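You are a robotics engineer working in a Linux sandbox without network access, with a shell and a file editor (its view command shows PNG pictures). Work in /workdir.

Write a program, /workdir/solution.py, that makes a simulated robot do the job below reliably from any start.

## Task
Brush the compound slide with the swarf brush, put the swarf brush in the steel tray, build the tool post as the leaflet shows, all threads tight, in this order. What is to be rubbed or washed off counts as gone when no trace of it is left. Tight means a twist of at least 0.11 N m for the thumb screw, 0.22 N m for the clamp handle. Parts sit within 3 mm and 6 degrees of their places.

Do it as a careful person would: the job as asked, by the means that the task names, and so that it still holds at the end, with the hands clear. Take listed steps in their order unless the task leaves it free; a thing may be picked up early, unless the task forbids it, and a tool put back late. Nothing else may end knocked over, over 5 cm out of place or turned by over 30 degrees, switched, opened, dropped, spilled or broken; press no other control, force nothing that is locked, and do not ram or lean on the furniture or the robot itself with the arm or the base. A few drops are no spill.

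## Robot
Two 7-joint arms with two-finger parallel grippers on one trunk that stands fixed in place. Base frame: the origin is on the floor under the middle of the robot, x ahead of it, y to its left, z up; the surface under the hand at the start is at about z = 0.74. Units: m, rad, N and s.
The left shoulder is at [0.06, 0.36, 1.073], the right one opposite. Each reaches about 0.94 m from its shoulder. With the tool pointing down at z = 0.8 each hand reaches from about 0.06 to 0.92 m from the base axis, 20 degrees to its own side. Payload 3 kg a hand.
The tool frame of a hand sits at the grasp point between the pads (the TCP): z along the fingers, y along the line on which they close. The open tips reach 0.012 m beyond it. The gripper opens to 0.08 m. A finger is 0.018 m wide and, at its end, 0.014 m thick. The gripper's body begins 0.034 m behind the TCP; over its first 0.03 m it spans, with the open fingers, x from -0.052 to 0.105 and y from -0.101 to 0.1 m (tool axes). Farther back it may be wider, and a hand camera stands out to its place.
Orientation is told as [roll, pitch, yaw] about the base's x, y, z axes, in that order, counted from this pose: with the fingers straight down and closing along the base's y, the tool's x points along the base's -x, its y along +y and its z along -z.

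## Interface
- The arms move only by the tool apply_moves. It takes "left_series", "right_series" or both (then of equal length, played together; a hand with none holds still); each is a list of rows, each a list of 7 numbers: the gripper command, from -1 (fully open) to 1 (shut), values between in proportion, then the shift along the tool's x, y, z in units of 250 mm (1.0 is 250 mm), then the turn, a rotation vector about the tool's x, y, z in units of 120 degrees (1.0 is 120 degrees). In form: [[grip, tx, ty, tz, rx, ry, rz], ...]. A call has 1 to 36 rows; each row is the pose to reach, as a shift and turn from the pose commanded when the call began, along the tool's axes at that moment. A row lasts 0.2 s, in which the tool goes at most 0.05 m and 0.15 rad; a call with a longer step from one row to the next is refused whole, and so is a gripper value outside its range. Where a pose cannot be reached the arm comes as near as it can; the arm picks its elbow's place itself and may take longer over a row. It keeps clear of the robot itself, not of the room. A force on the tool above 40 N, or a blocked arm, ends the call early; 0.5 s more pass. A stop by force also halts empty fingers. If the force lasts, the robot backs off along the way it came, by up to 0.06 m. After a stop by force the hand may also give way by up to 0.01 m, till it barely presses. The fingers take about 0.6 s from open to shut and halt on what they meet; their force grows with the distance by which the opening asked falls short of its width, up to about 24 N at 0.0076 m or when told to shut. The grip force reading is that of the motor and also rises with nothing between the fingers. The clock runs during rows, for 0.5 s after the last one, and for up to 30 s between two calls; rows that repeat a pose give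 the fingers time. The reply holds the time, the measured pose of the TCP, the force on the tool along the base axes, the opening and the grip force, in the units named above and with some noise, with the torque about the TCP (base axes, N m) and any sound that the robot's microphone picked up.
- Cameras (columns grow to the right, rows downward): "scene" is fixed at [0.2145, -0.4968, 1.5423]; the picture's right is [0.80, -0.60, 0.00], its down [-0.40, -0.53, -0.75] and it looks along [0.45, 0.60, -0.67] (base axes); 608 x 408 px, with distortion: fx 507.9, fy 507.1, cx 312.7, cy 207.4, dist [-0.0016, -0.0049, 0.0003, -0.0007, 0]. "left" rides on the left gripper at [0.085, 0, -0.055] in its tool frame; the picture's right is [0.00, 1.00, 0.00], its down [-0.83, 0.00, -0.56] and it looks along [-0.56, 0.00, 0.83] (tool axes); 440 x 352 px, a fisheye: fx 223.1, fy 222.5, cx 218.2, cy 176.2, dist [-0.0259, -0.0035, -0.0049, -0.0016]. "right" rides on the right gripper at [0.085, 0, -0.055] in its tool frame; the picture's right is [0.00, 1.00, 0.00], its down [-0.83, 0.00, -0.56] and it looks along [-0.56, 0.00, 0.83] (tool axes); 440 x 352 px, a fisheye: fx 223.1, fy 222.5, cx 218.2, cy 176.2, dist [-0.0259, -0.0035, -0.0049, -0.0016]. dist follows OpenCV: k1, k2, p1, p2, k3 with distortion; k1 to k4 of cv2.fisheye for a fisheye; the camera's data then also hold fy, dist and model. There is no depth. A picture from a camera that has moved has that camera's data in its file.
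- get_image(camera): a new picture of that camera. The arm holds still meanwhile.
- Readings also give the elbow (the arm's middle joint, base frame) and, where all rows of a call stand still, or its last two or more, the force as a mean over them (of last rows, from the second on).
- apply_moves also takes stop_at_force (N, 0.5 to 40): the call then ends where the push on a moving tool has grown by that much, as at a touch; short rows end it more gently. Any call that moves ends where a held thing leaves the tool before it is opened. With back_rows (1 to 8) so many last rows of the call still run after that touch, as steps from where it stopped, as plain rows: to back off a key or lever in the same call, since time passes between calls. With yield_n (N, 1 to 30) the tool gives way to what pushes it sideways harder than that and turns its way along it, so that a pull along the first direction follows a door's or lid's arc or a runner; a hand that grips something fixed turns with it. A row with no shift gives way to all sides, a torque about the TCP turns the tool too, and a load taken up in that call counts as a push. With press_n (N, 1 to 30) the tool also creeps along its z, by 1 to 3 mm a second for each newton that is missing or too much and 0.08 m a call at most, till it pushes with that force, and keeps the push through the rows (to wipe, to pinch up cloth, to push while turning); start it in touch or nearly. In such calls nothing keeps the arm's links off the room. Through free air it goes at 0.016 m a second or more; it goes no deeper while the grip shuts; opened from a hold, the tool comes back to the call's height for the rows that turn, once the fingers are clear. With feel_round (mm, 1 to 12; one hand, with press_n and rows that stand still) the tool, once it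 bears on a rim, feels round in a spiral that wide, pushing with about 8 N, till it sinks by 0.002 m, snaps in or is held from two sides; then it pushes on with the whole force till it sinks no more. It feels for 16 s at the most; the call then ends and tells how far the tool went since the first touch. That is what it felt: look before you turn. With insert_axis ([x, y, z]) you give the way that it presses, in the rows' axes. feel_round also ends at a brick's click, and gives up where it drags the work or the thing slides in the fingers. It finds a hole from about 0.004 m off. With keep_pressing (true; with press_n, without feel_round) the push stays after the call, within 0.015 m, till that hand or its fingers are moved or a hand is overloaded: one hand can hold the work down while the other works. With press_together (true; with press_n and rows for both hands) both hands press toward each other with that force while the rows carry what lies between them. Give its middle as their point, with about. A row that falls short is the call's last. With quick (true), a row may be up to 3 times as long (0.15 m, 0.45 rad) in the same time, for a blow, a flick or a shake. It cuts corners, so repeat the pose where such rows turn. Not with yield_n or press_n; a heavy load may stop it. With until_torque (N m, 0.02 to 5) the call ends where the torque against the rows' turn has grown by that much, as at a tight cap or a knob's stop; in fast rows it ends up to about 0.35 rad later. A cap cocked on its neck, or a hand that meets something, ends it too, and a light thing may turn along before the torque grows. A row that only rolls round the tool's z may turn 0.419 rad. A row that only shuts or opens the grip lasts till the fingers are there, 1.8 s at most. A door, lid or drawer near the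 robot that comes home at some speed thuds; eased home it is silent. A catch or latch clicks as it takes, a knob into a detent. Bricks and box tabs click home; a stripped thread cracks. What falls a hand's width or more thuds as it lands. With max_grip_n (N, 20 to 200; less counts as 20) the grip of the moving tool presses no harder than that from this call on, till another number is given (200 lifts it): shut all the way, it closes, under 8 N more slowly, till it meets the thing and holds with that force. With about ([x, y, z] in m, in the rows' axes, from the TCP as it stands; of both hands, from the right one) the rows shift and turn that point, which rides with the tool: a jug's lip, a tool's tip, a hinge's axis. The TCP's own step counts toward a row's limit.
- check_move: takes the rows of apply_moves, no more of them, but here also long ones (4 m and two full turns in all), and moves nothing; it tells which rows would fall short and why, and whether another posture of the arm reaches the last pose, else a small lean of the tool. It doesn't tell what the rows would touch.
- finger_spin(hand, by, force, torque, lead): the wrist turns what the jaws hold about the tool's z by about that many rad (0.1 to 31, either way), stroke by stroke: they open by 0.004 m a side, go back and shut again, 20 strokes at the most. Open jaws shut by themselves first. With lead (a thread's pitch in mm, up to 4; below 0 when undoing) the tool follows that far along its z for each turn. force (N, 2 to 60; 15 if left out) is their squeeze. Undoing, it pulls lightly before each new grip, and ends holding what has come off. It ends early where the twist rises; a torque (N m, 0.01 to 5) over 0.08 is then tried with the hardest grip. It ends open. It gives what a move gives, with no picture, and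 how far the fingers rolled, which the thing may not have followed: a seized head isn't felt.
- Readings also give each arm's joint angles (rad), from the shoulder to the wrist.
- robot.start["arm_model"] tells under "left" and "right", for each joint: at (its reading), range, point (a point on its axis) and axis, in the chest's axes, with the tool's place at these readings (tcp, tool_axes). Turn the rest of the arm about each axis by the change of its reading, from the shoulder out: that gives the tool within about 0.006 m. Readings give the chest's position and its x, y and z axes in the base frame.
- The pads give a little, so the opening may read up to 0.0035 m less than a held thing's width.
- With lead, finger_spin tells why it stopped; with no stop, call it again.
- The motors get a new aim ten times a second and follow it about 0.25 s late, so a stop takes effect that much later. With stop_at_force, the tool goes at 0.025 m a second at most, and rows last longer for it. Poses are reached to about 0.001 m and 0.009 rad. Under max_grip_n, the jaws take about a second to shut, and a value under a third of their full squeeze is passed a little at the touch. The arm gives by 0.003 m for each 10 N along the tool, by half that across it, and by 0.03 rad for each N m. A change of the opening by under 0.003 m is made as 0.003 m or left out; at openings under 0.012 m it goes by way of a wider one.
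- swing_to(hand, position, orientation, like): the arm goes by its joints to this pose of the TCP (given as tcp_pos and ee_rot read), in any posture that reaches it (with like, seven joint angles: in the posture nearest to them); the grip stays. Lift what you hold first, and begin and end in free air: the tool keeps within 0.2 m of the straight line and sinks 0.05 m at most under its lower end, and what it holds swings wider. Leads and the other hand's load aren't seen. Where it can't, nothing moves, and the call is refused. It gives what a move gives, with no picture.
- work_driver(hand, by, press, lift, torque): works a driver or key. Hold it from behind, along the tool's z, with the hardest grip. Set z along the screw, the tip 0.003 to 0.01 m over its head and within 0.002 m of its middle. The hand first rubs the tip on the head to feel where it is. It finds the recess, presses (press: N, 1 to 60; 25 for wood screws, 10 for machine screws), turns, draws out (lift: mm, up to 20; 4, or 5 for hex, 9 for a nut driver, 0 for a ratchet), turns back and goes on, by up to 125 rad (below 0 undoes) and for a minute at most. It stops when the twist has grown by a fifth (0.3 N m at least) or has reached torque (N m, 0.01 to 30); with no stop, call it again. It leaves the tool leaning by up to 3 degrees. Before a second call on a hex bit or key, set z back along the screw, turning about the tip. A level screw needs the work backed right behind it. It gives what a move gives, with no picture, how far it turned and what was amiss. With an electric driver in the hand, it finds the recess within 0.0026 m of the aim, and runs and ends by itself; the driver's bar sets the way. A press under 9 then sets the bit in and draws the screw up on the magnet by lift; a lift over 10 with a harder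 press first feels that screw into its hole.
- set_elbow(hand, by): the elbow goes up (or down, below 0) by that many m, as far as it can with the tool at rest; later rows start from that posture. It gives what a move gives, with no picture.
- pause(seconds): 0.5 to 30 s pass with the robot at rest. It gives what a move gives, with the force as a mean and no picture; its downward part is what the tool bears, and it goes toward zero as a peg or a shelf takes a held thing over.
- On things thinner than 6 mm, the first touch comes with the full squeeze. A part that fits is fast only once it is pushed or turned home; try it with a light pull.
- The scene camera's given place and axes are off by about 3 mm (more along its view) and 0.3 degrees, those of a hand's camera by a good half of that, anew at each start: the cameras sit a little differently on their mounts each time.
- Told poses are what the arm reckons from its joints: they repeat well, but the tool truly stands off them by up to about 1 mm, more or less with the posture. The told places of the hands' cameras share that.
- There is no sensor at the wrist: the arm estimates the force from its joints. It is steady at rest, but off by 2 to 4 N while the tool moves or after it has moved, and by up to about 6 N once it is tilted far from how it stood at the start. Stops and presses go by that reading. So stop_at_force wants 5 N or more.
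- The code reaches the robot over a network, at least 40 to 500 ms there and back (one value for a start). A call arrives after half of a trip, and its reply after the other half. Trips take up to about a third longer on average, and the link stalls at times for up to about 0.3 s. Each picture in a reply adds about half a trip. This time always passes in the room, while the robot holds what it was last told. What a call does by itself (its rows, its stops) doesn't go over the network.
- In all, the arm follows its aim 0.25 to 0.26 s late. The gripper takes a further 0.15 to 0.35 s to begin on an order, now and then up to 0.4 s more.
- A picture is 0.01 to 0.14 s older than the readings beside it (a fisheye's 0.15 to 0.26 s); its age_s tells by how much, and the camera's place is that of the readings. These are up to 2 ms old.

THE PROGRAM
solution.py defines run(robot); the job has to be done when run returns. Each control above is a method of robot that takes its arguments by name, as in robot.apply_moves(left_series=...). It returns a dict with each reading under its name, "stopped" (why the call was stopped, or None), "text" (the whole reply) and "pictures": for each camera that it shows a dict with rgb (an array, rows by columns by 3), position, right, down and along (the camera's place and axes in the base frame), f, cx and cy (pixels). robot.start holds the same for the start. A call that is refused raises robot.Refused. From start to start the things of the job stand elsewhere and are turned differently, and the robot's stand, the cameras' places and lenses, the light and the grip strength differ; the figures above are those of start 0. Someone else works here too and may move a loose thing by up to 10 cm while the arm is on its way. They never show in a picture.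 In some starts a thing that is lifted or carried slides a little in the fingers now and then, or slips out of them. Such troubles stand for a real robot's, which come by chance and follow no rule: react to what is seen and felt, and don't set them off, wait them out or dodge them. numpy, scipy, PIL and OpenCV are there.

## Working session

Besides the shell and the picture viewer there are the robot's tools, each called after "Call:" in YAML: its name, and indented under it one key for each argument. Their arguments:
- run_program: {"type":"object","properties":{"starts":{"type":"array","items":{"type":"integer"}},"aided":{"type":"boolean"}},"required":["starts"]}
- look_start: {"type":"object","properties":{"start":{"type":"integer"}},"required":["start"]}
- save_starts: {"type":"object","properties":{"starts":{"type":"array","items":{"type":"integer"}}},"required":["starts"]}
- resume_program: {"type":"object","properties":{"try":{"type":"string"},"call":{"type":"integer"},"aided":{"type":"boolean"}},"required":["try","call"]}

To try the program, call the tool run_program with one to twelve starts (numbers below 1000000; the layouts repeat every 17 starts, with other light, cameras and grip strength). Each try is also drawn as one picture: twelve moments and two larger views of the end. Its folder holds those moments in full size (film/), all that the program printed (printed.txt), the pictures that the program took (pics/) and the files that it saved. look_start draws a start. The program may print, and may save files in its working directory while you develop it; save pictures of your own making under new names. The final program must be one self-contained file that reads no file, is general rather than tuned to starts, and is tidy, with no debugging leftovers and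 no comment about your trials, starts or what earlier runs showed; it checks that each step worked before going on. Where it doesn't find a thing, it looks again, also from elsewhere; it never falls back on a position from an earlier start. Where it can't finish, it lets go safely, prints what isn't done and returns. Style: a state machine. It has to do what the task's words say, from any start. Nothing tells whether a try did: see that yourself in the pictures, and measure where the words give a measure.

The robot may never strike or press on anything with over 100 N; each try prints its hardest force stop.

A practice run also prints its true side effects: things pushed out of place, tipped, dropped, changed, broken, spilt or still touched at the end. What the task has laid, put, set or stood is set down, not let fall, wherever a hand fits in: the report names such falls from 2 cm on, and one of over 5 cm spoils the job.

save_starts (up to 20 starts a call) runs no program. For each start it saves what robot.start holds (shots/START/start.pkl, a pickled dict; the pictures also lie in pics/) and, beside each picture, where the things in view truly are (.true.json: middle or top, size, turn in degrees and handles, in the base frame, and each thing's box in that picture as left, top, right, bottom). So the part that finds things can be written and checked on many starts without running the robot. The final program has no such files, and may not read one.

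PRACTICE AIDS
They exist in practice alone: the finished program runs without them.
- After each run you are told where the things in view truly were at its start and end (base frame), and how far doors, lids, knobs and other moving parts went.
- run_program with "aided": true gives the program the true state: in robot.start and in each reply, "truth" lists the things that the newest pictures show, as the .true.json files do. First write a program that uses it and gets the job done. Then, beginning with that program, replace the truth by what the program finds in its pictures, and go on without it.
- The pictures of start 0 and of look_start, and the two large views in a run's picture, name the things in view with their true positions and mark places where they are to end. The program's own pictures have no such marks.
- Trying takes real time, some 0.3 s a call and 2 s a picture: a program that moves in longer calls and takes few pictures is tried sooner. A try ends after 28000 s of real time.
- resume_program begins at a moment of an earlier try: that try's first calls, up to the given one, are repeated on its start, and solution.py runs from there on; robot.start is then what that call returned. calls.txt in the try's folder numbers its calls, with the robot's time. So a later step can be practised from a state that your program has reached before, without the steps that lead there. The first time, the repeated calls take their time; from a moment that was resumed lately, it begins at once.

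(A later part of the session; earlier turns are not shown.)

```bash
cd /workdir; cat src/g_*.py src/h_*.py
```

```text
# ---------------------------------------------------------------- the arms

TOUCH = 6.5


def pose_of(position, axes):
    pose = shift(*np.array(position) * 1000)
    pose[:3, :3] = Rotation.from_matrix(np.transpose(axes)).as_matrix()
    return pose


class Chain:
    """An arm's joints, to tell beforehand what it reaches and where its wrist will be."""

    def __init__(self, model, chest):
        self.at, (self.low, self.high) = np.array(model['at']), np.array(model['range']).T
        self.points = apply(chest, np.array(model['point']) * 1000)
        self.axes = unit(np.array(model['axis'])) @ chest[:3, :3].T
        self.tool = chest @ pose_of(model['tcp'], model['tool_axes'])

    def forward(self, joints):
        """For each row of joint angles: the tool's pose, and the points and axes of the joints."""
        turned, moved, points, axes = np.tile(np.eye(3), (len(joints), 1, 1)), 0, [], []
        for point, axis, angle in zip(self.points, self.axes, (joints - self.at).T[:, :, None, None]):
            points.append(turned @ point + moved)
            axes.append(turned @ axis)
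            cross = np.cross(np.eye(3), axis)
            turned = turned @ (np.eye(3) + np.sin(angle) * cross + (1 - np.cos(angle)) * (cross @ cross))
            moved = points[-1] - turned @ point
        poses = np.tile(np.eye(4), (len(joints), 1, 1))
        poses[:, :3, :3], poses[:, :3, 3] = turned, moved
        return poses @ self.tool, np.stack(points, 1), np.stack(axes, 1)

    def solve(self, poses):
        """Joint angles with the elbow up for each pose, and their strain: 0 at ease, infinite out of reach."""
        def bearing(vectors):
            return np.arctan2(vectors[..., 1], vectors[..., 0])

        joints = np.tile(self.at * (1, 0, 0, 0, 0, 0, 1) + (0, 0.8, 0, 1.3, 0, 1.0, 0), (len(poses), 1))
        swing = bearing(poses[:, :3, 3] - self.points[0]) - bearing(self.tool[:3, 3] - self.points[0])
        roll = bearing(poses[:, :2, 0] + poses[:, 1::-1, 1] * (-1, 1)) - bearing(self.tool[:3, 0])
        joints[:, 0] += swing * self.axes[0, 2]
        joints[:, 6] += (roll - swing) * self.axes[6, 2]
        for elbow_play in [0] * 6 + [0.4] * 8:
            reached, points, axes = self.forward(joints)
            turning = np.cross(reached[:, :3, :3], poses[:, :3, :3], axis=1).sum(2) / 2
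            error, play = np.c_[(poses - reached)[:, :3, 3] / 300, turning], np.array([1, 1, elbow_play, 1, 1, 1, 1])
            slopes = np.dstack([np.cross(axes, reached[:, None, :3, 3] - points) / 300, axes]) * play[:, None]
            stiffness = slopes @ np.swapaxes(slopes, 1, 2) + 3e-4 * np.eye(7)
            step = np.linalg.solve(stiffness, slopes @ error[..., None])[..., 0] * play
            joints += step / np.maximum(np.abs(step).max(1, keepdims=True) / 0.5, 1)
            joints[:, 3] = np.maximum(joints[:, 3], 0.58)
        middle = (self.low[6] + self.high[6]) / 2
        joints[:, 6] = (joints[:, 6] - middle + np.pi) % (2 * np.pi) + middle - np.pi
        room = np.minimum(joints - self.low, self.high - joints).min(1)
        strain = np.maximum(0.6 - room, 0) * 1.5 + np.maximum(0.95 - joints[:, 3], 0) * 5
        return joints, np.where((norm(error) < 0.002) & (room > 0.15), strain, np.inf)

    def wrist_points(self, joints):
        """Points round the underside of the wrist and the forearm."""
        _, points, axes = self.forward(joints)
        elbow, wrist, flange = points[:, 3], points[:, 4], points[:, 6]
        behind = flange + axes[:, 6] * dot(wrist - flange, axes[:, 6])[:, None]
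        middles = np.stack([behind, wrist, 0.75 * wrist + 0.25 * elbow, (wrist + elbow) / 2], 1)
        shell = np.vstack([-UP] + [circle(1, 0.55) * np.sin(slope) - UP * np.cos(slope) for slope in (0.6, 1.1)])
        return (middles[:, :, None] + 62 * shell).reshape(len(joints), -1, 3)


def between(start, end, stride):
    """Poses after start up to end, at most a stride and a slight turn apart."""
    step = step_between(start, end)
    count = int(max(norm(step[:3]) / stride, norm(step[3:]) / 0.12)) + 1
    return [nudged(start, step * (i + 1) / count) for i in range(count)]


class Arm:
    """One arm with its readings, its camera and the thing that it holds."""
    TRUST = 0.3

    def __init__(self, robot, side):
        self.robot, self.side, start = robot, side, robot.start
        self.chain = Chain(start['arm_model'][side], pose_of(start['chest position'], start['chest axes']))
        self.lens = Lens(start['pictures'][side])
        self.offset, self.pads = np.eye(4), np.zeros(3)
        self.load = self.grasped = self.hold = self.width = self.square = self.aim = None
        self.read(start)
        self.asked = min(self.opening, WIDE_OPEN)
        self.mount = inv(self.told) @ self.view(start['pictures'][side]).told

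    def read(self, reply):
        position, angles, self.joints, self.force, self.torque, opening = (
            np.array(reply[f'{self.side}_{name}'])
            for name in ('tcp_pos', 'ee_rot', 'joint angles', 'force', 'wrist_torque', 'opening'))
        self.told = pose_of(position, (Rotation.from_euler('xyz', angles).as_matrix() * (-1, 1, -1)).T)
        self.opening, self.stopped, self.text = float(opening) * 1000, reply['stopped'], reply['text']
        if self.aim is None or self.stopped or 'is now the measured' in self.text or 'out of reach' in self.text:
            self.aim = self.told
        if self.load:
            self.load.pose = self.pose @ self.hold

    @property
    def pose(self):
        """Where the fingers truly are."""
        return self.told @ self.offset

    def view(self, picture=None):
        picture = picture or self.robot.get_image(camera=self.side)['pictures'][self.side]
        return View(picture, self.lens, Thing(hand_kind(self.opening), self.pose))

    def play(self, poses, openings=(), **options):
        """Go through the poses and any openings, one to a row; tell whether nothing stopped the arm.

        Rows count from the commanded pose, which is reckoned along and drawn toward the readings in free moves.
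        """
        poses, openings = list(poses), iter(openings)
        while poses:
            rows, start = [], self.aim
            while poses and len(rows) < 36:
                step = step_between(np.eye(4), inv(start) @ poses[0] @ inv(self.offset))
                if rows and norm(step[3:]) > 2.9:
                    break
                self.asked = next(openings, self.asked)
                rows.append([1 - 2 * self.asked / WIDE_OPEN, *step[:3] / 250, *step[3:] / np.radians(120)])
                self.aim = poses.pop(0) @ inv(self.offset)
            try:
                self.read(self.robot.apply_moves(**{f'{self.side}_series': np.array(rows).tolist()}, **options))
            except self.robot.Refused as refusal:
                self.aim = start
                raise Setback(f'a move was refused: {refusal}') from refusal
            if self.stopped:
                return False
        if not options:
            self.aim = nudged(self.aim, step_between(self.aim, self.told) * self.TRUST)
        return True

    def follow(self, poses, slack=4, openings=()):
        """Go through the poses, and make sure of ending within the slack of the last."""
        if not self.play(poses, openings) or norm((self.pose - poses[-1])[:3, 3]) > slack:
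            raise Setback(f'the {self.side} arm was held up: {self.stopped or "it fell short"}')

    def path(self, corners, stride=35):
        """The poses that go straight from corner to corner and come to rest."""
        poses = [self.pose]
        for corner in corners:
            poses += between(poses[-1], corner, stride) + [corner]
        return poses[1:] + poses[-1:]

    def move(self, *corners, stride=35, slack=4):
        self.follow(self.path(corners, stride), slack)

    def feel(self, goal, stride, force=TOUCH):
        """Go slowly toward the goal, but stop at a touch; tell whether there was none."""
        return self.play(self.path([goal], stride), stop_at_force=force)

    def rest(self, rows=3, **options):
        self.play([self.aim @ self.offset] * rows, **options)

    def set_opening(self, opening):
        self.asked = float(np.clip(opening, 0, WIDE_OPEN))
        self.rest(2)

    def holds(self, width):
        """Whether the shut fingers stand as they do on a thing of this width, which dents the pads a little."""
        return width - 3.5 < self.opening < width + 0.3

    def points(self):
        """Points all round the hand and its load, in the tool frame."""
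        points = [BODY_POINTS, finger_points(min(self.opening, self.asked), max(self.opening, self.asked))]
        if self.load:
            points.append(apply(self.hold, self.load.kind.skin[0][thinned(len(self.load.kind.skin[0]), 200)]))
        return np.vstack(points)

    def clear_heights(self, poses, terrain):
        """The height for each pose from which on hand and load pass well over everything."""
        points = apply(poses, self.points())
        return poses[..., 2, 3] + (terrain.height(points, 12) - points[..., 2]).max(-1) + 14

    def raised(self, pose, terrain, least=0):
        """The pose raised by the least given, and further if it takes that to be clear of everything."""
        return shift(z=max(self.clear_heights(pose, terrain) - pose[2, 3], least)) @ pose

    def vantage(self, points, terrain):
        """A pose, tilted as the hand is now, from which its camera sees the points well past fingers and load."""
        middle, eye = points.mean(0), self.mount[:3, 3]
        aim = point_in(self.pose @ self.mount, 150 * UP)
        places = spread_over(range(-120, 121, 20), range(-120, 121, 20), 0, range(-90, 91, 45))
        poses = shift(*middle) @ places @ shift(*-aim) @ self.pose
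        poses[:, 2, 3] = np.maximum(poses[:, 2, 3], self.clear_heights(poses, terrain))
        rays = apply(inv(poses), points) - eye
        pixels = self.lens.project(rays @ self.mount[:3, :3])
        shown = sample(self.lens.usable.astype(np.float32), pixels + 0.1 * (pixels - self.lens.centre)) > 0.99
        for shape in hand_kind(self.opening).shapes + Thing(self.load.kind, self.hold).shapes():
            near, far = replace(shape, half=shape.half + 4).span(eye, unit(rays))
            shown &= (near > far) | (far < 0)
        back = point_in(poses, eye)[:, None] - points
        for way in (10, 20, 30, 45, 60):
            passing = points + way * unit(back)
            shown &= terrain.height(passing) < passing[..., 2]
        merit = shown.mean(1) ** 6 * (150 / norm(rays) * np.sqrt(np.clip(unit(back)[..., 2], 0, 0.8))).mean(1)
        return poses[np.argmax(merit - 0.1 * self.chain.solve(poses)[1])]

    def travel(self, goal, terrain, slack=4):
        """Up, over and down to the goal, turning the way round that the joints allow."""
        (joints,), _ = self.chain.solve(goal[None])
        shares = np.linspace(0, 1, 61)[:, None]
        path = self.chain.forward(self.joints + shares * (joints - self.joints))[0]
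        path[:, :3, 3] = self.pose[:3, 3] + shares * (goal - self.pose)[:3, 3]
        path[0], path[-1] = self.pose, goal
        path[:, 2, 3] = np.maximum(path[:, 2, 3], self.clear_heights(path, terrain).max())
        steps = np.array([step_between(*pair) for pair in zip(path, path[1:])])
        rows = np.r_[0, np.maximum(norm(steps[:, :3]) / 40, norm(steps[:, 3:]) / 0.13).cumsum()]
        marks = np.interp(np.linspace(0, rows[-1], int(rows[-1]) + 2)[1:], rows, np.arange(61)).clip(0, 59.999)
        over = [nudged(path[int(mark)], steps[int(mark)] * (mark % 1)) for mark in marks]
        up, down = between(self.pose, path[0], 25), between(path[-1], goal, 30)
        self.follow(up + up[-1:] + over + over[-1:] + down + [goal] * 2, slack)


# ---------------------------------------------------------------- choosing grasps and ways

@dataclass
class Pinch:
    """Two opposite faces to hold a thing by, along the y of this pose; half is their size along x and z."""
    pose: np.ndarray
    width: float
    half: tuple
    cost: float = 0.0


TOOL_PINCHES = [Pinch(shift(x), 12, (7, 6)) for x in (-44, 0, 43)]
PINCHES = {
    BRUSH: [Pinch(shift(-28), 17.8, (12, 4.5)), Pinch(shift(-56), 17.8, (6, 4.5), 2), Pinch(shift(-84), 20, (6, 4.5), 3),
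            Pinch(shift(30), 38, (10, 6.5), 4)],
    PIN: [Pinch(shift(), 8, (0, 10)), Pinch(turn('x', 90), 21, (3, 3), 3)],
    SLEEVE: [Pinch(shift(), 20, (0, 20)), Pinch(turn('x', 90), 42, (9, 9), 3)],
    TURRET: [Pinch(shift(z=14), 58, (28, 7))],
    RED_TOOL: TOOL_PINCHES,
    BLUE_TOOL: TOOL_PINCHES,
    SCREW: [Pinch(shift(), 18, (0, 5.5)), Pinch(shift(z=-19), 7.5, (0, 12), 3),
            Pinch(shift(z=-15) @ turn('y', -80.2) @ turn('z', 90), 44, (3, 3), 4)],
    WASHER: [Pinch(shift(), 26, (1, 2))],
    COLLAR: [Pinch(shift(), 24, (0, 7)), Pinch(turn('x', 90), 14, (9, 9), 3)],
    HANDLE: [Pinch(turn('z', angle), 28, (0, 17), abs(angle) / 150) for angle in (0, 35, -35, 65, -65, 90)],
}
SLANTS = (5, 12, 20, 30, 37, 45, 52, 60, 75, 90, 105, 120, 135, 150, 165)
SPINS = np.array([turn('z', -angle) for angle in range(0, 360, 15)])


@dataclass
class Grasps:
    """Poses of the hand in a thing's frame, the widths that it meets there, and how poor each hold is."""
    poses: np.ndarray
    widths: np.ndarray
    costs: np.ndarray


def pinch_grasps(kind, pinch):
    along = pinch.pose[2, 2] > 0.5
    slants = [0] + [side * slant for slant in SLANTS for side in (-1, 1) if slant <= 90 or kind is SCREW and along]
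    rolls = (0,) if kind.repeat <= 180 and along else (0, 180)
    aims = np.array([turn('y', 180 - slant) @ turn('z', roll) for slant in slants for roll in rolls])
    anchors = np.array([shift(z=z) for z in ticks(pinch.half[1], 9)])
    depths = np.array([shift(z=-depth) for depth in (0, 3, 5.5, 7.5, 9, 10.5, 12)])
    poses = (anchors[:, None, None] @ aims[:, None] @ depths).reshape(-1, 4, 4)
    patch = np.array([(x, 0, z) for x in ticks(pinch.half[0], 1.5) for z in ticks(pinch.half[1], 0.5)])
    on_pad = apply(inv(poses), patch)[..., ::2] - PAD_MIDDLE
    touching = (np.abs(on_pad) < PAD_HALF - 0.8).all(2)[..., None]
    middle = (on_pad * touching).sum(1) / (touching.sum(1) + 1e-9)
    extent = np.sqrt(12 * ((on_pad - middle[:, None]) ** 2 * touching).sum((1, 2)) / (touching.sum((1, 2)) + 1e-9))
    costs = pinch.cost + 3 * np.maximum(1 - extent / 10, 0) + 0.5 * (norm(middle) / 8) ** 2
    least = 1.9 if kind is WASHER else 2.9
    poses, costs = pinch.pose @ poses[extent > least], costs[extent > least]
    points = apply(inv(poses), kind.skin[0][thinned(len(kind.skin[0]), 300)])
    points = np.concatenate([points, points + 14 * UP], 1)
    clear = np.min([shape.distance(points).min(1) for shape in hand_kind(pinch.width + 5).shapes], 0) > 1
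    return poses[clear], np.full(clear.sum(), float(pinch.width)), costs[clear]


@cache
def grasps_of(kind):
    return Grasps(*map(np.concatenate, zip(*(pinch_grasps(kind, pinch) for pinch in PINCHES[kind]))))


def symmetries(kind):
    """The turns that leave a thing as it is."""
    spins = SPINS[::int(kind.repeat // 15) or 1]
    return np.concatenate([spins, spins @ turn('x', 180)]) if kind in REVERSIBLE else spins


def alike(kind, poses):
    """For each pair of poses: whether a thing lies the same way in both."""
    axes = poses[:, :3, 2] if kind.repeat == 0 else poses[:, :3, :3].reshape(-1, 9)
    return norm(axes[:, None] - axes) < 0.01


@dataclass(eq=False)
class Place:
    """Poses in another thing's frame, all as good as each other, where a thing is or may go.

    The hand has to fit in at the shifts in reaches as well. The thing comes down shifted aside, and may catch at
    the heights in catches; where it is keyed, it takes a turn to get past the last of them. Where it is threaded,
    the hand should be able to turn on through the following poses. A bare place takes a thing however it is
    held. Then is where the thing goes next, with the same hold if that can be.
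    """
    anchor: Thing
    poses: np.ndarray
    catches: tuple = ()
    reaches: tuple = ()
    aside: tuple = (0, 0, 0)
    keyed: bool = False
    threaded: bool = False
    bare: bool = False
    then: 'Place' = None


def room_for(points, terrain, margins, gaps):
    """For each set of points: the widest margin within which all tops stay the matching gap below them."""
    room, left = np.zeros(len(points)), np.arange(len(points))
    for margin, gap in zip(margins, gaps):
        left = left[(points[left, :, 2] - terrain.height(points[left], margin)).min(1) > gap]
        room[left] = margin
    return room


def appraise(hands, widths, terrain, arms):
    """For poses of the hand: their cost for each arm, the fingers' room, and the angle of each arm's last joint."""
    tilt, sideways = angle_between(hands[:, :3, 2], -UP), np.degrees(np.arcsin(np.abs(hands[:, 2, 1]).clip(0, 1)))
    cost = np.where((tilt < 68) & (sideways < 32), (tilt / 45) ** 2 + (sideways / 18) ** 2, np.inf)
    room = np.zeros(len(hands))
    for width in np.unique(widths):
        some = np.flatnonzero(np.isfinite(cost) & (widths == width))
        points = apply(hands[some], finger_points(width, width + 5))
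        room[some] = room_for(points, terrain, (1, 2, 4, 7), [-0.5] * 4)
        cost[some] += np.interp(room[some], (1, 2, 4, 7), (2.5, 1, 0.3, 0), left=np.inf)
        cost[some] += np.interp((points[..., 2] - terrain.height(points, 1)).min(1), (0, 1, 3), (1.5, 0.5, 0))
    for some in np.array_split(np.flatnonzero(np.isfinite(cost)), len(hands) // 3000 + 1):
        clear = room_for(apply(hands[some], BODY_POINTS), terrain, (2, 7), (2, 6))
        cost[some] += np.interp(clear, (2, 7), (1.5, 0), left=np.inf)
    some = np.flatnonzero(np.isfinite(cost))
    costs, rolls = np.full((len(arms), len(hands)), np.inf), np.zeros((len(arms), len(hands)))
    for i, arm in enumerate(arms if len(some) else []):
        joints, strain = arm.chain.solve(hands[some])
        clear = room_for(arm.chain.wrist_points(joints), terrain, [12], [5]) > 0
        costs[i, some], rolls[i, some] = np.where(clear, cost[some] + strain, np.inf), joints[:, 6]
    return costs, room, rolls


class Table:
    """The cost of having the hand at a place, by arm, grasp and pose of the place.

    With a skew the hand is turned off by that angle about the vertical, and closing it turns the thing after it.
    """

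    def __init__(self, place, grasps, terrain, arms, skew=0):
        self.hands = place.anchor.pose @ place.poses @ grasps.poses[:, None]
        self.hands[..., :3, :3] = turn('z', skew)[:3, :3] @ self.hands[..., :3, :3]
        shape = self.hands.shape[:2]
        widths, self.costs = np.repeat(grasps.widths + abs(skew) / 2, shape[1]), 0
        for reach in dict.fromkeys((*place.reaches, place.aside, (0, 0, 0))):
            hands = shift(*place.anchor.pose[:3, :3] @ reach) @ self.hands
            costs, room, rolls = appraise(hands.reshape(-1, 4, 4), widths, terrain, arms)
            self.costs = np.maximum(self.costs, costs.reshape(-1, *shape) + abs(skew) / 8)
        self.openings = np.minimum(widths + 4 + room * 1.3, WIDE_OPEN).reshape(shape)
        self.rolls, self.runs = rolls.reshape(-1, *shape), np.zeros(self.costs.shape, int)
        if place.threaded:
            self.weigh_runs()

    def weigh_runs(self):
        """Count how many poses on the hand can turn from each, and favour the long runs."""
        going, worst = np.isfinite(self.costs), self.costs
        for ahead in range(1, 13):
            later, jump = np.roll(self.costs, -ahead, 2), np.roll(self.rolls, -ahead, 2) - np.roll(self.rolls, 1 - ahead, 2)
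            going = going & (later < self.costs + 1.6) & (np.abs(jump) < 1)
            self.runs, worst = self.runs + going, np.where(going, np.maximum(worst, later), worst)
        self.costs = np.where(self.runs > 1, worst + 12 / (self.runs + 1), np.inf)


def cheapest(costs):
    index = np.unravel_index(np.argmin(costs), costs.shape)
    return costs[index], index


@dataclass
class Pick:
    """The arm, the pose and the opening to come with; the thing's pose in the hand and its width afterwards."""
    arm: Arm
    hand: np.ndarray
    opening: float
    hold: np.ndarray
    width: float


@dataclass
class Drop:
    """The place and its pose to put a thing at, and the opening to let go with.

    The hand may be stopped short of it by the lift, and can turn the thing on from there by the run.
    """
    route: 'Route'
    place: Place
    local: np.ndarray
    opening: float
    lift: float
    run: float

    @property
    def pose(self):
        return self.place.anchor.pose @ self.local


class Route:
    """The ways for a thing to its goal, directly or by setting it down at stops and taking it anew."""
    HOP, GOOD_ENOUGH = 3.0, 4.0
    LIFTS = (0, 2, 5, 10, 16)

    def __init__(self, kind, goal, stops, terrain, arms, doubt):
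        self.kind, self.goal, self.stops, self.terrain, self.arms = kind, goal, stops, terrain, arms
        self.grasps = grasps_of(kind)
        self.flaws = self.grasps.costs + doubt(len(arms), len(self.grasps.costs))
        self.arrival = self.table(goal).costs.min(2)
        if goal.then:
            self.arrival += np.minimum(self.table(goal.then).costs.min(2), self.HOP)

    def table(self, place):
        return Table(place, self.grasps, self.terrain, self.arms)

    @cached_property
    def onward(self):
        """The least cost to the goal by arm and grasp, and for each stop that of going on from each of its poses."""
        tables = {stop: self.table(stop).costs for stop in self.stops}
        ahead, onward = self.arrival, {}
        for _ in range(3):
            for stop, costs in tables.items():
                leaving = (costs + (self.flaws + ahead)[..., None]).min((0, 1)) + self.HOP + 1.5 * stop.bare
                onward[stop] = np.where(alike(self.kind, stop.poses), leaving, np.inf).min(1)
            ahead = np.min([ahead] + [(costs + onward[stop]).min(2) for stop, costs in tables.items()], 0)
        return ahead, onward

    def pick(self, thing):
        """The best way to take the thing."""
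        offers = []
        for skew in (0, 15, -15, 30, -30) if thing.kind.repeat == 0 else (0,):
            table = Table(Place(thing, symmetries(thing.kind)), self.grasps, self.terrain, self.arms, skew)
            costs = table.costs + self.flaws[..., None]
            for i, arm in enumerate(self.arms):
                costs[i] += 0.1 * np.abs(table.rolls[i] - arm.joints[6])
            cost, index = cheapest(costs + self.arrival[..., None])
            if not cost < costs.min() + self.GOOD_ENOUGH:
                cost, index = cheapest(costs + self.onward[0][..., None])
            offers.append((cost, index, table))
            if np.isfinite(cost) and costs[index] < self.GOOD_ENOUGH:
                break
        cost, (arm, grasp, variant), table = min(offers, key=lambda offer: offer[0])
        if np.isinf(cost):
            raise Setback(f'no way is found to bring the {thing.kind.name} to its place')
        trace('pick', thing.kind.name, self.arms[arm].side, 'cost', cost, 'at pick', table.costs[arm, grasp, variant], 'flaw', self.flaws[arm, grasp], 'arrival', self.arrival[arm, grasp], 'tilt', angle_between(table.hands[grasp, variant][:3, 2], -UP), 'grasp', self.grasps.poses[grasp][:3, 3], self.grasps.poses[grasp][:3, 2], self.grasps.widths[grasp], table.openings[grasp, variant])
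        return Pick(self.arms[arm], table.hands[grasp, variant], table.openings[grasp, variant],
                    inv(self.grasps.poses[grasp]), self.grasps.widths[grasp])

    def drop(self, arm):
        """Where this arm, with the hold that it has, does best to put the thing."""
        grasp = Grasps(inv(arm.hold)[None], np.array([arm.width]), np.zeros(1))

        def offer(place, onward, lift):
            raised = replace(place, poses=shift(z=lift) @ place.poses)
            table = Table(raised, grasp, self.terrain, [arm])
            cost, index = cheapest(table.costs + onward + lift + 0.1 * np.abs(table.rolls - arm.joints[6]))
            return cost, Drop(self, place, place.poses[index[2]], table.openings[index[1:]], lift, 15 * table.runs[index])

        offers = [offer(self.goal, 0, lift) for lift in self.LIFTS[:2 if self.goal.catches else None] if arm.square]
        if min((cost for cost, _ in offers), default=np.inf) > self.GOOD_ENOUGH + 2:
            offers += [offer(stop, np.minimum(onward, 50), lift) for stop, onward in self.onward[1].items()
                       for lift in self.LIFTS if arm.square or stop.bare]
        cost, drop = min(offers, key=lambda offer: offer[0], default=(np.inf, None))
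        if np.isinf(cost):
            raise Setback(f'no place is found to put the {arm.load.kind.name}')
        trace('drop', 'goal' if drop.place is self.goal else 'stop', cost, drop.pose[:3, 3], 'tilt', angle_between((drop.pose @ inv(arm.hold))[:3, 2], -UP), 'run', drop.run, 'lift', drop.lift)
        return drop
```

```bash
cd /workdir; cat src/i_*.py src/j_*.py
```

```text
# ---------------------------------------------------------------- what is known of the bench

TIERS = ([TRAY, SLIDE, BRUSH, RED_TOOL, BLUE_TOOL], [TURRET], [HANDLE], [SLEEVE, WASHER, COLLAR, PIN] + [SCREW] * 4)
SWARF = np.array([-63.0, 0, 0])
BRUSH_TIP, BRUSH_SLOPE, BRUSH_DIP, DIPS = (98, 0, -6), 30, 13, (0, 0, 3, 6, 9, 9)
STROKES = [(lane, way) for lane, way in zip((0, 0, -9, -9, 9, 9, 0, 0), (25, -25) * 4)]


@dataclass(eq=False)
class Seat:
    """Where a part belongs, in the frame of the thing that carries it, and how it gets there.

    A threaded part stops short of its seat, and takes about so many turns to reach the twist (N m) that it needs.
    """
    kind: Kind
    carrier: Kind
    pose: np.ndarray
    catches: tuple = ()
    aside: float = 0.0
    short: float = 0.0
    turns: float = 0.0
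    twist: float = 0.0


SEATS = [
    Seat(PIN, SLIDE, shift(*PIN_HOLE, -2), (12.5,)),
    Seat(SLEEVE, SLIDE, shift(z=20.5), (70.5,)),
    Seat(TURRET, SLIDE, shift(z=21), (70.5, 41, 8.5)),
    Seat(RED_TOOL, TURRET, shift(-22.5, 0, -4) @ turn('z', 90), aside=-18),
    Seat(BLUE_TOOL, TURRET, shift(22.5, 0, -4) @ turn('z', -90), aside=18),
    *(Seat(SCREW, TURRET, shift(*at, 37.7), (14,), short=5, turns=4, twist=0.11) for at in SCREW_HOLES),
    Seat(WASHER, SLIDE, shift(z=44), (25.5,), short=3),
    Seat(COLLAR, SLIDE, shift(z=53), (24.5,)),
    Seat(HANDLE, SLIDE, shift(z=78), (3.6,), short=7.4, turns=4, twist=0.22),
]


class Bench:
    """The board, the leaflet and the loose things; fitted holds the parts that sit in their seats."""

    def __init__(self, board, leaflet):
        self.board, self.leaflet = board, leaflet
        self.things, self.fitted = [], {}

    def the(self, kind):
        thing = next((thing for thing in self.things if thing.kind is kind), None)
        if thing is None:
            raise Setback(f'the {kind.name} is not found')
        return thing

    def spare(self, kind):
        return [thing for thing in self.things if thing.kind is kind and thing not in self.fitted.values()]

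    def scene(self, *without):
        fixed = [self.board, Thing(TABLE, self.board.pose), self.leaflet]
        return fixed + [thing for thing in self.things if thing not in without]

    def terrain(self, *without):
        return Terrain(self.board.place, self.scene(*without))

    def seat_pose(self, seat):
        return self.the(seat.carrier).pose @ seat.pose

    def skew(self):
        """The angle by which the turret is turned off its place on the slide."""
        return heading(inv(self.the(SLIDE).pose) @ self.the(TURRET).pose)

    def in_tray(self, brush):
        points = apply(inv(self.the(TRAY).pose) @ brush.pose, BRUSH.skin[0])
        return np.all(np.abs(points) < (136, 37, 26))

    def group(self, carrier):
        """A thing with all the parts that are fitted to it."""
        parts = [part for seat, part in self.fitted.items() if seat.carrier is carrier.kind]
        return [carrier] + [thing for part in parts for thing in self.group(part)]

    def whole(self, carrier):
        """A thing and the parts that are fitted to it, as one."""
        group = self.group(carrier)
        if len(group) == 1:
            return Thing(carrier.kind, carrier.pose)
        shapes = [shape.moved(inv(carrier.pose)) for thing in group for shape in thing.shapes()]
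        return Thing(Kind(carrier.kind.name, shapes, 4), carrier.pose)

    def move(self, carrier, pose):
        change = pose @ inv(carrier.pose)
        for thing in self.group(carrier):
            thing.pose = change @ thing.pose

    def goal(self, seat):
        """The place for a part to be let down to, which for a threaded one is where the thread begins."""
        turns = SPINS if seat.twist else symmetries(seat.kind)
        poses = shift(z=seat.short) @ seat.pose @ turns
        return Place(self.the(seat.carrier), poses, seat.catches, aside=(seat.aside, 0, 0),
                     keyed=seat.kind is TURRET, threaded=seat.kind is HANDLE)

    def sweep(self, terrain):
        """The place of the brush in the middle of the swarf, in each heading that keeps its strokes off all else."""
        slide, corners = self.the(SLIDE), tuple((x, y, -DIPS[-1]) for x, y in STROKES[2:6])
        poses = shift(*SWARF - BRUSH_DIP * UP) @ SPINS @ turn('y', BRUSH_SLOPE) @ inv(shift(*BRUSH_TIP))
        points = np.concatenate([apply(slide.pose @ shift(*corner) @ poses, BRUSH.skin[0]) for corner in corners], 1)
        clear = room_for(points + DIPS[-1] * UP, terrain, [7], [-BRUSH_DIP - 2]) > 0
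        return Place(slide, poses[clear & (np.abs(poses[:, 0, 0]) < 0.3)], reaches=corners, then=self.tray_place())

    def tray_place(self):
        return Place(self.the(TRAY), shift(z=11) @ SPINS[::12])

    def stands(self, thing):
        """The free holes and pegs for a thing."""
        others = [other.place for other in self.things if other is not thing]
        catches = {SCREW: (15,), PIN: (7.5,), WASHER: (), HANDLE: (8,)}.get(thing.kind, (8,))
        return [Place(self.board, stand @ (SPINS if thing.kind is HANDLE else symmetries(thing.kind)), catches)
                for stand in STANDS.get(thing.kind, [])
                if all(norm(point_in(self.board.pose, stand[:3, 3]) - other) > 24 for other in others)]

    def bare_spots(self, terrain):
        """The barest spot on either half of the board, in the board's frame."""
        spots = np.dstack([*np.mgrid[-140:141:4.0, -360:361:4.0], np.zeros((71, 181))])
        bare = np.abs(terrain.height(apply(self.board.pose, spots), 2) - self.board.place[2]) < 1
        room = 4 * ndimage.distance_transform_edt(np.pad(bare, 1))[1:-1, 1:-1]
        merit = np.minimum(room, 55) - 0.15 * np.maximum(spots[..., 0], 0) - 0.03 * np.abs(spots[..., 1])
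        return [spots[half][merit[half].argmax()] for half in (spots[..., 1] > 0, spots[..., 1] < 0)]

    def clearings(self, kind, terrain):
        """Places for a thing to rest on the bare spots."""
        places = []
        for spot, rest in itertools.product(self.bare_spots(terrain), kind.rests):
            poses = SPINS @ tilted(rest) if rest % 180 == 0 else np.concatenate(SPINS[:, None] @ tilted(rest) @ SPINS[::12])
            lowest = apply(poses[0], kind.creases[:, 0])[:, 2].min()
            poses = shift(*spot - lowest * UP) @ poses
            poses = poses[room_for(apply(self.board.pose @ poses, kind.skin[0]), terrain, [7], [-1.5]) > 0]
            if len(poses) and rest != 180:
                places.append(Place(self.board, poses, bare=True))
        return places

    def stops(self, thing, terrain):
        return self.stands(thing) + self.clearings(thing.kind, terrain)


# ---------------------------------------------------------------- keeping the bench up to date from pictures

def find_bench(views):
    """The board and the leaflet, roughly, from pictures taken high above the table."""
    face = block((-140, 140), (-360, 285), (-15, 0), 'board')
    poses = spread_over(range(600, 900, 14), range(-350, 350, 14), 755, range(-16, 17, 4))
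    pose, contrast = best_rectangle(views, (1, 1, -2), face, poses)
    board = Thing(BOARD, pose)
    outlined = fit({board: LEVEL, **{view.lens: MOUNT for view in views}}, views, [], (10, 6, 3))
    trace('board', board.place, heading(board.pose), contrast, outlined)
    if contrast < 8:
        raise Setback('the board is not found')
    poses = board.pose @ spread_over(range(150, 300, 12), range(-300, 300, 12), -15, range(-20, 21, 4))
    leaflet = Thing(LEAFLET, best_rectangle(views, (0, 0, 1), LEAFLET.shapes[0], poses)[0])
    fit({leaflet: LEVEL * 2}, views, [board], (10, 6, 3))
    return Bench(board, leaflet)


def calibrate(bench, views, arms):
    """Find how the cameras sit on their mounts, from what is known to lie level, and the fingers before them."""
    slack = {thing: LEVEL for thing in [bench.board, bench.leaflet] + bench.spare(SLIDE)}
    fit({**slack, **{arm.lens: MOUNT * 1.5 for arm in arms}}, views, bench.scene(), (5, 3, 2) if bench.things else (8, 5, 3, 2))
    for arm in arms:
        offsets = []
        for view in (view for view in views if view.lens is arm.lens):
            told = view.hand.pose @ inv(arm.offset)
            pads, hand = Thing(PADS, told), view.hand
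            view.hand = Thing(Kind('hand', HOUSING), told)
            fit({pads: pivoting(pads, told, (1, 1.5, 0.7, 0.001, 0.001, 0.001))}, [view], [])
            view.hand = hand
            offsets.append(point_in(inv(told), pads.place))
        arm.pads = np.median(offsets, 0)
        trace('calibration', arm.side, step_between(np.eye(4), arm.lens.pose) * np.repeat([1, 57.3], 3), 'pads', arm.pads, np.std(offsets, 0))


def confirm(bench, thing, views):
    """Fit a thing anew near where it was; tell whether the views still show it there."""
    whole, others = bench.whole(thing), bench.group(thing)
    scene = bench.scene(*others)
    for view in views:
        view.expect(scene)
    if support(whole.kind, whole.pose[None], views)[1][0] < 0.01 * norm(whole.kind.skin[1]).sum():
        return True
    if thing in bench.fitted.values():
        offers = [Thing(whole.kind, whole.pose @ turn('z', angle)) for angle in (0, -4, 4)]
        merits = [fit({offer: LEVEL * (0.12, 0.12, 1, 1, 1, 0.15)}, views, scene) for offer in offers]
        outlined, whole = max(merits), offers[np.argmax(merits)]
    elif thing.kind in (SLIDE, TRAY):
        outlined = fit({whole: LEVEL * (0.3, 0.3, 1, 1, 1, 0.1)}, views, scene)
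    else:
        outlined = refine(whole, views, scene, bench.terrain(*others), (8, 5, 3, 2))[0]
    share = coloured(whole, views)[1]
    trace('confirm', thing.kind.name, outlined, share, step_between(thing.pose, whole.pose) * np.repeat([1, 57.3], 3))
    seen('confirm', views, [whole], scene)
    if outlined + 0.3 * max(share, -0.6) < (0.55 if len(views) > 1 else 0.45) or outlined < 0.35:
        return False
    bench.move(thing, whole.pose)
    return True


def find_things(bench, views, arms):
    """Keep what the views bear out, and search them for all that is missing."""
    for thing in [thing for thing in bench.things if thing not in bench.fitted.values()]:
        if confirm(bench, thing, nearest_views(views, thing.place + 8 * UP, 4)):
            continue
        if len(bench.group(thing)) == 1:
            bench.things.remove(thing)
            continue
        for whole in search([bench.whole(thing).kind], views, bench.scene(*bench.group(thing))):
            bench.move(thing, whole.pose)
    for any_look, tier in [(False, tier) for tier in TIERS] + [(True, sum(TIERS, []))]:
        missing = list((Counter(tier) - Counter(thing.kind for thing in bench.things)).elements())
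        if missing:
            bench.things += search(missing, views, bench.scene(), any_look)
        if SLIDE in missing and not bench.fitted:
            calibrate(bench, views, arms)
    trace('found', len(bench.things), 'missing', [kind.name for kind in Counter(sum(TIERS, [])) - Counter(thing.kind for thing in bench.things)])


def check_hold(bench, arm, view):
    """Find how the load lies between the pads: as it was grasped, unless the view speaks clearly for a slip."""
    load, pads, scene = arm.load, arm.pose @ shift(z=4), bench.scene(arm.load)
    grasped = Thing(load.kind, arm.pose @ arm.grasped)
    view.expect(scene)

    def in_sight(thing):
        return len(find_edges(view, thing, scene + [thing], 2).points)

    def tried(pose, spreads, reaches):
        thing = Thing(load.kind, pose)
        outlined = fit({thing: pivoting(thing, pads, spreads)}, [view], scene, reaches)
        slip = step_between(pads, thing.pose @ inv(grasped.pose) @ pads)
        merit = (outlined - 0.35 + 0.3 * coloured(thing, [view])[1]) * min(in_sight(thing) / (in_sight(grasped) + 1), 1)
        return merit - 0.012 * norm(slip[:3]) - 0.25 * norm(slip[3:]), thing.pose

    slides = [pads @ shift(x, 0, z) @ turn('y', angle) @ inv(pads) @ grasped.pose
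              for x in (-10, -5, 0, 5, 10) for z in (-4, 0, 4, 8) for angle in range(-42, 43, 6)]
    gained, shown = support(load.kind, np.array(slides), [view], 3)
    starts = [grasped.pose, load.pose] + [slides[i] for i in np.argsort(-gained / (shown + shown.mean() + 1e-6))[:3]]
    kept = tried(grasped.pose, (0.3, 0.3, 0.3, 0.005, 0.005, 0.005), (3, 2))
    slid = max((tried(pose, (2, 0.3, 2, 0.01, 0.12, 0.01), (8, 5, 3, 2)) for pose in starts), key=lambda offer: offer[0])
    moved = norm(apply(slid[1] - grasped.pose, load.kind.skin[0])).max()
    load.pose = (slid if slid[0] > kept[0] + 0.15 and moved > 2 else kept)[1]
    trace('hold', load.kind.name, 'kept', kept[0], 'slid', slid[0], step_between(np.eye(4), inv(pads) @ slid[1] @ inv(grasped.pose) @ pads)[[0, 2, 4]] * (1, 1, 57.3), 'SLID' if load.pose is slid[1] else '', 'opening', arm.opening)
    seen('hold', [view], [load], scene)
    arm.hold = inv(arm.pose) @ load.pose


def check_seat(bench, thing, seated, views):
    """Fit a part that should sit at this pose; tell whether it does."""
    scene = bench.scene(*bench.group(thing))
    for view in views:
        view.expect(scene)
    spreads = (3, 3, 1, 0.01, 0.02, 0.05) if thing.kind in (RED_TOOL, BLUE_TOOL) else (0.5, 0.5, 2, 0.02, 0.02, 0.05)
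    found = Thing(thing.kind, seated)
    outlined = fit({found: pivoting(found, seated, spreads)}, views, scene, (8, 5, 3, 2))
    off = step_between(seated, found.pose)
    trace('seat', thing.kind.name, outlined, coloured(found, views)[1], off * np.repeat([1, 57.3], 3))
    seen('seat', views, [found], scene)
    thing.pose = nudged(seated, off * (1, 1, 0, 0, 0, 1))
    return outlined > 0.35 and norm(off[:3]) < 2.8 and norm(off[3:]) < 0.1


def swarf_grain(slide, view):
    """The fine light and dark pattern on the part of the slide where the swarf lies, zero where it is hidden."""
    xs, ys = np.mgrid[-46:46:0.7, -40:40:0.7]
    points = apply(slide.pose, SWARF + np.dstack([xs, ys, 0 * xs]))
    pixels = view.project(points)
    shown = sample(view.depth, pixels) > norm(points - view.eye) - 5
    inside = ndimage.binary_erosion(shown, iterations=4) & (np.abs(xs) < 36) & (np.abs(ys) < 30.5)
    light = np.log(sample(view.rgb, pixels).mean(2) + 10) * inside
    fine, coarse = (ndimage.gaussian_filter(light, width) / (ndimage.gaussian_filter(1.0 * inside, width) + 1e-6)
                    for width in (0.8, 2.4))
    swarfed(light, (fine - coarse) * inside)
    return (fine - coarse) * inside


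def swarf_left(first, now):
    """The share of its first pattern that is left in the worst quarter of the swarf; what is hidden counts as left."""
    both = (first != 0) & (now != 0)
    quarters = [(xs, ys) for xs in (slice(66), slice(66, None)) for ys in (slice(57), slice(57, None))]
    shares = [(first * now)[part].sum() / (first * first * both)[part].sum() if both[part].sum() > 300 else 1.0
              for part in quarters if np.count_nonzero(first[part]) > 600]
    trace('swarf left', np.array(shares), [int(both[part].sum()) for part in quarters])
    return max(shares, default=1.0)
```

```bash
cd /workdir; cat src/k_*.py
```

```text
# ---------------------------------------------------------------- taking, placing and turning

DOWN = turn('y', 180)
SURVEY_LANES = {'left': (260, 130, 0), 'right': (-390, -260, -130)}
PITCH = 1.5
# Where else to try when a part lands on a rim: along the line of sight, which is less sure, and across it.
PECKS = np.array(sorted(((1.7 * (x + y % 2 / 2), 1.45 * y) for x in range(-4, 5) for y in range(-2, 3)),
                        key=lambda at: np.hypot(at[0], 1.6 * at[1]))[1:31])


def spiral(hand, middle, angle, pitch=0.0):
    """Poses that turn the hand clockwise about the vertical through a point, sinking by the pitch for each turn."""
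    angles = np.linspace(0, angle, int(abs(angle) // (21 if hand[2, 2] < -0.9999 else 8)) + 2)[1:]
    return [shift(z=-pitch * part / 360) @ twirled(hand, middle, -part) for part in angles]


class Worker:
    """Works on the bench with one arm at a time, while the other one waits aside."""

    def __init__(self, robot):
        self.arms = [Arm(robot, 'left'), Arm(robot, 'right')]
        self.out, self.bench = list(self.arms), None

    def park(self, arm):
        if arm in self.out:
            terrain = self.bench.terrain(arm.load) if self.bench else Terrain(arm.pose[:3, 3], [])
            arm.travel(shift(470, 500 if arm.side == 'left' else -500, 1060) @ DOWN, terrain, 60)
            self.out.remove(arm)

    def use(self, arm):
        for other in self.arms:
            if other is not arm:
                self.park(other)
        self.out = [arm]

    def look(self, arm):
        view = arm.view()
        view.expect(self.bench.scene())
        return view

    def look_from(self, arm, pose):
        """A view from this pose, or from one higher up and nearer the shoulder where that is needed."""
        inward, terrain = unit((arm.chain.points[0] - pose[:3, 3]) * (1, 1, 0)), self.bench.terrain()
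        poses = np.array([arm.raised(shift(*inward * way) @ pose, terrain) for way in range(0, 200, 20)])
        arm.travel(poses[np.argmin(arm.chain.solve(poses)[1] + 0.25 * np.arange(len(poses)))], terrain, 60)
        return self.look(arm)

    def look_around(self, aside):
        """Views of the whole bench from its near and from its far side, with their lanes shifted aside."""
        views = []
        for arm in sorted(self.arms, key=lambda arm: arm not in self.out):
            self.use(arm)
            arm.set_opening(WIDE_OPEN)
            lanes = SURVEY_LANES[arm.side]
            poses = [shift(-85, y + aside, 135) @ DOWN for y in lanes]
            poses += [shift(17, y + aside, 130) @ turn('y', -15) @ turn('z', 180) @ DOWN for y in lanes[::-1]]
            views += [self.look_from(arm, self.bench.board.pose @ pose) for pose in poses]
        return views

    def look_over(self, arm, hand):
        """Views of what is before the hand at this pose: from above on either side, and from close by."""
        side = np.sign(dot(hand[:3, 1], arm.pose[:3, 3] - hand[:3, 3]) + 1e-9)
        poses = [shift(z=80) @ hand @ shift(y=80 * way) for way in (side, -side)]
        return [self.look_from(arm, pose) for pose in poses + [shift(z=25) @ hand @ shift(z=-BACK_OFF)]]

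    def locate(self, thing, views):
        if not confirm(self.bench, thing, views):
            raise Setback(f'the {thing.kind.name} is no longer where it was')

    def take(self, thing, route):
        """Look at the thing closely, grip it and lift it clear; returns the arm that holds it."""
        pick = route.pick(thing)
        self.use(pick.arm)
        pick.arm.set_opening(max(pick.opening, 40))
        self.locate(thing, self.look_over(pick.arm, pick.hand))
        pick = route.pick(thing)
        arm = pick.arm
        self.reach(arm, pick.hand, pick.opening)
        arm.set_opening(0)
        trace('grip', thing.kind.name, arm.opening, 'for', pick.width, arm.force)
        missed = point_in(inv(arm.pose), pick.hand[:3, 3]) * (1, 0, 1)
        arm.square = arm.holds(pick.width)
        if not arm.square and (arm.opening < 3 or abs(arm.opening - pick.width) > 8 or not arm.feel(shift(z=6) @ arm.pose, 2, 16)):
            raise Setback(f'the {thing.kind.name} is not between the fingers as meant')
        arm.load, arm.width = thing, pick.width if arm.square else arm.opening + 1
        arm.hold = arm.grasped = shift(*missed) @ pick.hold
        arm.move(shift(z=12) @ arm.pose, arm.raised(arm.pose, route.terrain, 20), stride=12)
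        self.feel_load(arm)
        return arm

    def reach(self, arm, hand, opening):
        """Bring the opened fingers in along their length."""
        self.use(arm)
        before, terrain = hand @ shift(z=-BACK_OFF), self.bench.terrain()
        arm.set_opening(opening)
        arm.travel(arm.raised(before, terrain), terrain, 20)
        arm.move(before, stride=20)
        arm.feel(hand, 3, TOUCH + 2)
        trace('reached', arm.stopped or '', point_in(inv(arm.pose), hand[:3, 3]))
        if norm((arm.pose - hand)[:3, 3]) > 2.5:
            raise Setback('the fingers do not get round the thing')

    @staticmethod
    def feel_load(arm):
        if abs(arm.opening + 1 - arm.width) > 4:
            raise Setback(f'the {arm.load.kind.name} has slipped in the fingers')

    def check_load(self, arm):
        """Make sure that the load is still held, and see how; returns the view."""
        self.feel_load(arm)
        view = self.look(arm)
        check_hold(self.bench, arm, view)
        return view

    def carry(self, arm, route):
        """Bring the load over the place where it is best put, and make sure of both; returns the drop."""
        def hand():
            return shift(*drop.place.anchor.pose[:3, :3] @ drop.place.aside) @ drop.pose @ inv(arm.hold)

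        drop = route.drop(arm)
        for _ in range(3):
            planned = hand()
            arm.travel(arm.raised(planned, route.terrain), route.terrain, 20)
            view = self.check_load(arm)
            if drop.place.anchor is not self.bench.board:
                self.locate(drop.place.anchor, [view])
            change = step_between(planned, hand())
            if norm(change[:3]) < 3 and norm(change[3:]) < 0.08:
                break
            drop = route.drop(arm)
        return drop

    def bring(self, thing, goal, doubt):
        """Take a thing over its goal, by way of stops if need be; returns the arm that holds it and the drop."""
        for _ in range(4):
            terrain = self.bench.terrain(thing)
            route = Route(thing.kind, goal, self.bench.stops(thing, terrain), terrain, self.arms, doubt)
            arm = next((arm for arm in self.arms if arm.load is thing), None) or self.take(thing, route)
            drop = self.carry(arm, route)
            if drop.place is goal:
                return arm, drop
            self.set_down(arm, drop)
        raise Setback(f'no hold is found to bring the {thing.kind.name} to its place')

    def lower(self, arm, drop):
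        """Let the load down until it bears at its place, feeling for the way in where it catches above that."""
        place, goal = drop.place, drop.pose @ inv(arm.hold)
        start, free = shift(*place.anchor.pose[:3, :3] @ place.aside) @ goal, max(place.catches, default=8) + 7
        arm.move(shift(z=max(arm.pose[2, 3] - goal[2, 3], free)) @ start, shift(z=free + 12) @ start, shift(z=free) @ start)
        if any(place.aside):
            self.slide_in(arm, shift(z=2.5) @ start, shift(z=2.5) @ goal)
        across = unit(goal[:3, 1] * (1, 1, 0))
        shifts = iter([shift(*aside) for aside in PECKS @ [np.cross(across, UP), across]])
        twirls = iter([twirled(np.eye(4), drop.pose[:3, 3], way * angle) for angle in (2, 4, 6, 8) for way in (1, -1)])
        aim, jams = goal, 0
        while (height := self.sink(arm, aim, place.catches)) > drop.lift + (3.5 if place.catches else 15):
            rims = [catch for catch in place.catches if abs(height - catch) < 3 or height > catch == place.catches[0]]
            if rims:
                changes = twirls if place.keyed and rims[0] == place.catches[-1] else shifts
                aim = self.peck(arm, (change @ goal for change in changes), height)
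            elif place.catches and (jams := jams + 1) < 3:
                arm.feel(shift(z=max(height - 8, -2)) @ aim, 0.7, 2 * TOUCH)
                trace('pushed', (arm.pose - aim)[:3, 3], arm.force)
            else:
                raise Setback(f'the {arm.load.kind.name} does not go down to its place')
        if place.catches:
            self.check_load(arm)
            if norm(arm.load.place - drop.pose[:3, 3]) > drop.lift + 7 or angle_between(arm.load.pose[:3, 2], drop.pose[:3, 2]) > 20:
                raise Setback(f'the {arm.load.kind.name} has given way in the fingers')

    @staticmethod
    def slide_in(arm, start, end):
        arm.feel(start, 4)
        arm.feel(end, 1.5)
        trace('slid in', arm.stopped, (arm.pose - end)[:3, 3], arm.force)
        if norm((arm.pose - end)[:3, 3]) > 2.5:
            raise Setback(f'the {arm.load.kind.name} does not go into its slot')

    @staticmethod
    def sink(arm, aim, catches):
        """Go down, slowest past the catches, until the load bears or is past the aim; returns the height over that."""
        heights = [arm.pose[2, 3] - aim[2, 3]]
        while heights[-1] > -4:
            heights.append(heights[-1] - (0.7 if any(-3 < heights[-1] - catch < 5 for catch in (*catches, 0)) else 2.2))
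        arm.play([shift(z=height) @ aim for height in heights + heights[-1:]], stop_at_force=TOUCH)
        trace('sank', (arm.stopped or 'free')[:18], (arm.pose - aim)[:3, 3], arm.force, arm.opening)
        return arm.pose[2, 3] - aim[2, 3]

    @staticmethod
    def peck(arm, aims, height):
        """Try the aims gently in turn, from a rim at this height; returns the first at which the load goes in."""
        for aim in aims:
            arm.follow([shift(z=3) @ arm.pose] * 2 + [shift(z=height + 2) @ aim] * 3)
            free = arm.play([shift(z=height - depth) @ aim for depth in (0, 1.2, 2.4, 2.4, 2.4)], stop_at_force=TOUCH)
            trace('peck', (arm.pose - aim)[:3, 3] - height * UP, arm.force, free)
            if free and arm.pose[2, 3] - aim[2, 3] < height - 1.6:
                return aim
        raise Setback(f'the {arm.load.kind.name} does not find its way in')

    @staticmethod
    def let_go(arm, opening):
        arm.set_opening(opening)
        arm.load = None
        arm.move(arm.pose @ shift(z=-BACK_OFF), stride=10, slack=10)

    def set_down(self, arm, drop):
        thing = arm.load
        self.lower(arm, drop)
        self.let_go(arm, drop.opening)
        thing.pose = drop.pose

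    def put_away(self, arm, doubt):
        """Set the load down at a stop, or, if it is not held as it should be, by touch on a bare spot."""
        thing, terrain = arm.load, self.bench.terrain(arm.load)
        arm.move(arm.raised(arm.pose, terrain, 10), stride=10, slack=30)
        stops = self.bench.stops(thing, terrain)
        try:
            self.feel_load(arm)
            self.set_down(arm, self.carry(arm, Route(thing.kind, stops[0], stops[1:], terrain, self.arms, doubt)))
        except Setback:
            spots = apply(self.bench.board.pose, self.bench.bare_spots(terrain))
            spot = min(spots, key=lambda spot: norm(spot - arm.chain.points[0]))
            hand = shift(*spot) @ turn('z', heading(arm.pose @ DOWN)) @ DOWN
            arm.travel(arm.raised(hand, terrain, 60), terrain, 20)
            arm.feel(hand, 2.5)
            self.let_go(arm, arm.opening + 12)

    def look_at_swarf(self, arm, vantage, terrain):
        slide = self.bench.the(SLIDE)
        arm.travel(arm.raised(slide.pose @ vantage, terrain), terrain, 60)
        view = self.check_load(arm)
        self.locate(slide, [view])
        view.expect(self.bench.scene())
        return swarf_grain(slide, view)

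    @staticmethod
    def sweep(arm, drop, deeper):
        """One bout of strokes to and fro over the swarf."""
        slide, terrain = drop.place.anchor, drop.route.terrain
        middle = shift(z=drop.lift - deeper) @ drop.local @ inv(arm.hold)
        arm.travel(arm.raised(slide.pose @ middle, terrain), terrain, 20)
        arm.move(slide.pose @ middle, stride=10, slack=10)
        arm.move(*[slide.pose @ shift(*corner) @ middle for corner in [*STROKES, (0, 0)]], stride=16, slack=10)
        arm.move(shift(z=40) @ arm.pose, stride=16, slack=20)

    def plan_grip(self, part, doubt, threaded=False):
        """How to take a part that is fitted, and how far it can be turned then."""
        grasps = grasps_of(part.kind)
        upright = (grasps.poses[:, 2, 2] < -0.78) & (grasps.widths == grasps.widths[0])
        grasps = Grasps(grasps.poses[upright], grasps.widths[upright], grasps.costs[upright])
        table = Table(Place(part, symmetries(part.kind) if not threaded else SPINS, threaded=threaded), grasps, self.bench.terrain(part), self.arms)
        costs = table.costs + (grasps.costs + doubt(*table.costs.shape[:2]))[..., None]
        costs += [[[2 * (arm not in self.out)]] for arm in self.arms]
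        cost, index = cheapest(costs[..., :1 if part.kind is HANDLE else None])
        if np.isinf(cost):
            raise Setback(f'no way is found to turn the {part.kind.name}')
        opening = np.roll(table.openings[index[1]], -index[2])[:table.runs[index] + 1].min()
        trace('plan stroke', self.arms[index[0]].side, cost, 'tilt', angle_between(table.hands[index[1:]][:3, 2], -UP), 'run', 15 * table.runs[index], 'opening', opening, grasps.poses[index[1]][:3, 3], heading(grasps.poses[index[1]]))
        pick = Pick(self.arms[index[0]], table.hands[index[1:]], opening, inv(grasps.poses[index[1]]), grasps.widths[0])
        return pick, 15 * table.runs[index]

    @staticmethod
    def grip_anew(pick, part, turned=0.0):
        """Shut the fingers at the pick, to which they go back, opened, if they have turned a round part from there."""
        arm, back = pick.arm, spiral(pick.hand, part.place, turned)[::-1] if turned else []
        arm.follow([*back, pick.hand, pick.hand], 4, [pick.opening] * (len(back) + 1) + [0])
        trace('grip', part.kind.name, arm.opening, arm.force)
        if not arm.holds(pick.width):
            raise Setback(f'the {part.kind.name} is not between the fingers as meant')

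    @staticmethod
    def stroke(arm, part, run, twist):
        """Turn the gripped part on by the run, or until it resists with the twist; returns the angle and whether it does."""
        start, before = arm.pose, part.pose
        free = arm.play(spiral(start, part.place, run, PITCH), until_torque=twist)
        angle = (90 - heading(arm.pose @ inv(start))) % 360 - 90
        part.pose = shift(z=-PITCH * angle / 360) @ twirled(before, before[:3, 3], -angle)
        trace('stroke', part.kind.name, twist, run, angle, 'torque', arm.torque, 'force', arm.force, arm.stopped)
        return angle, not free
```

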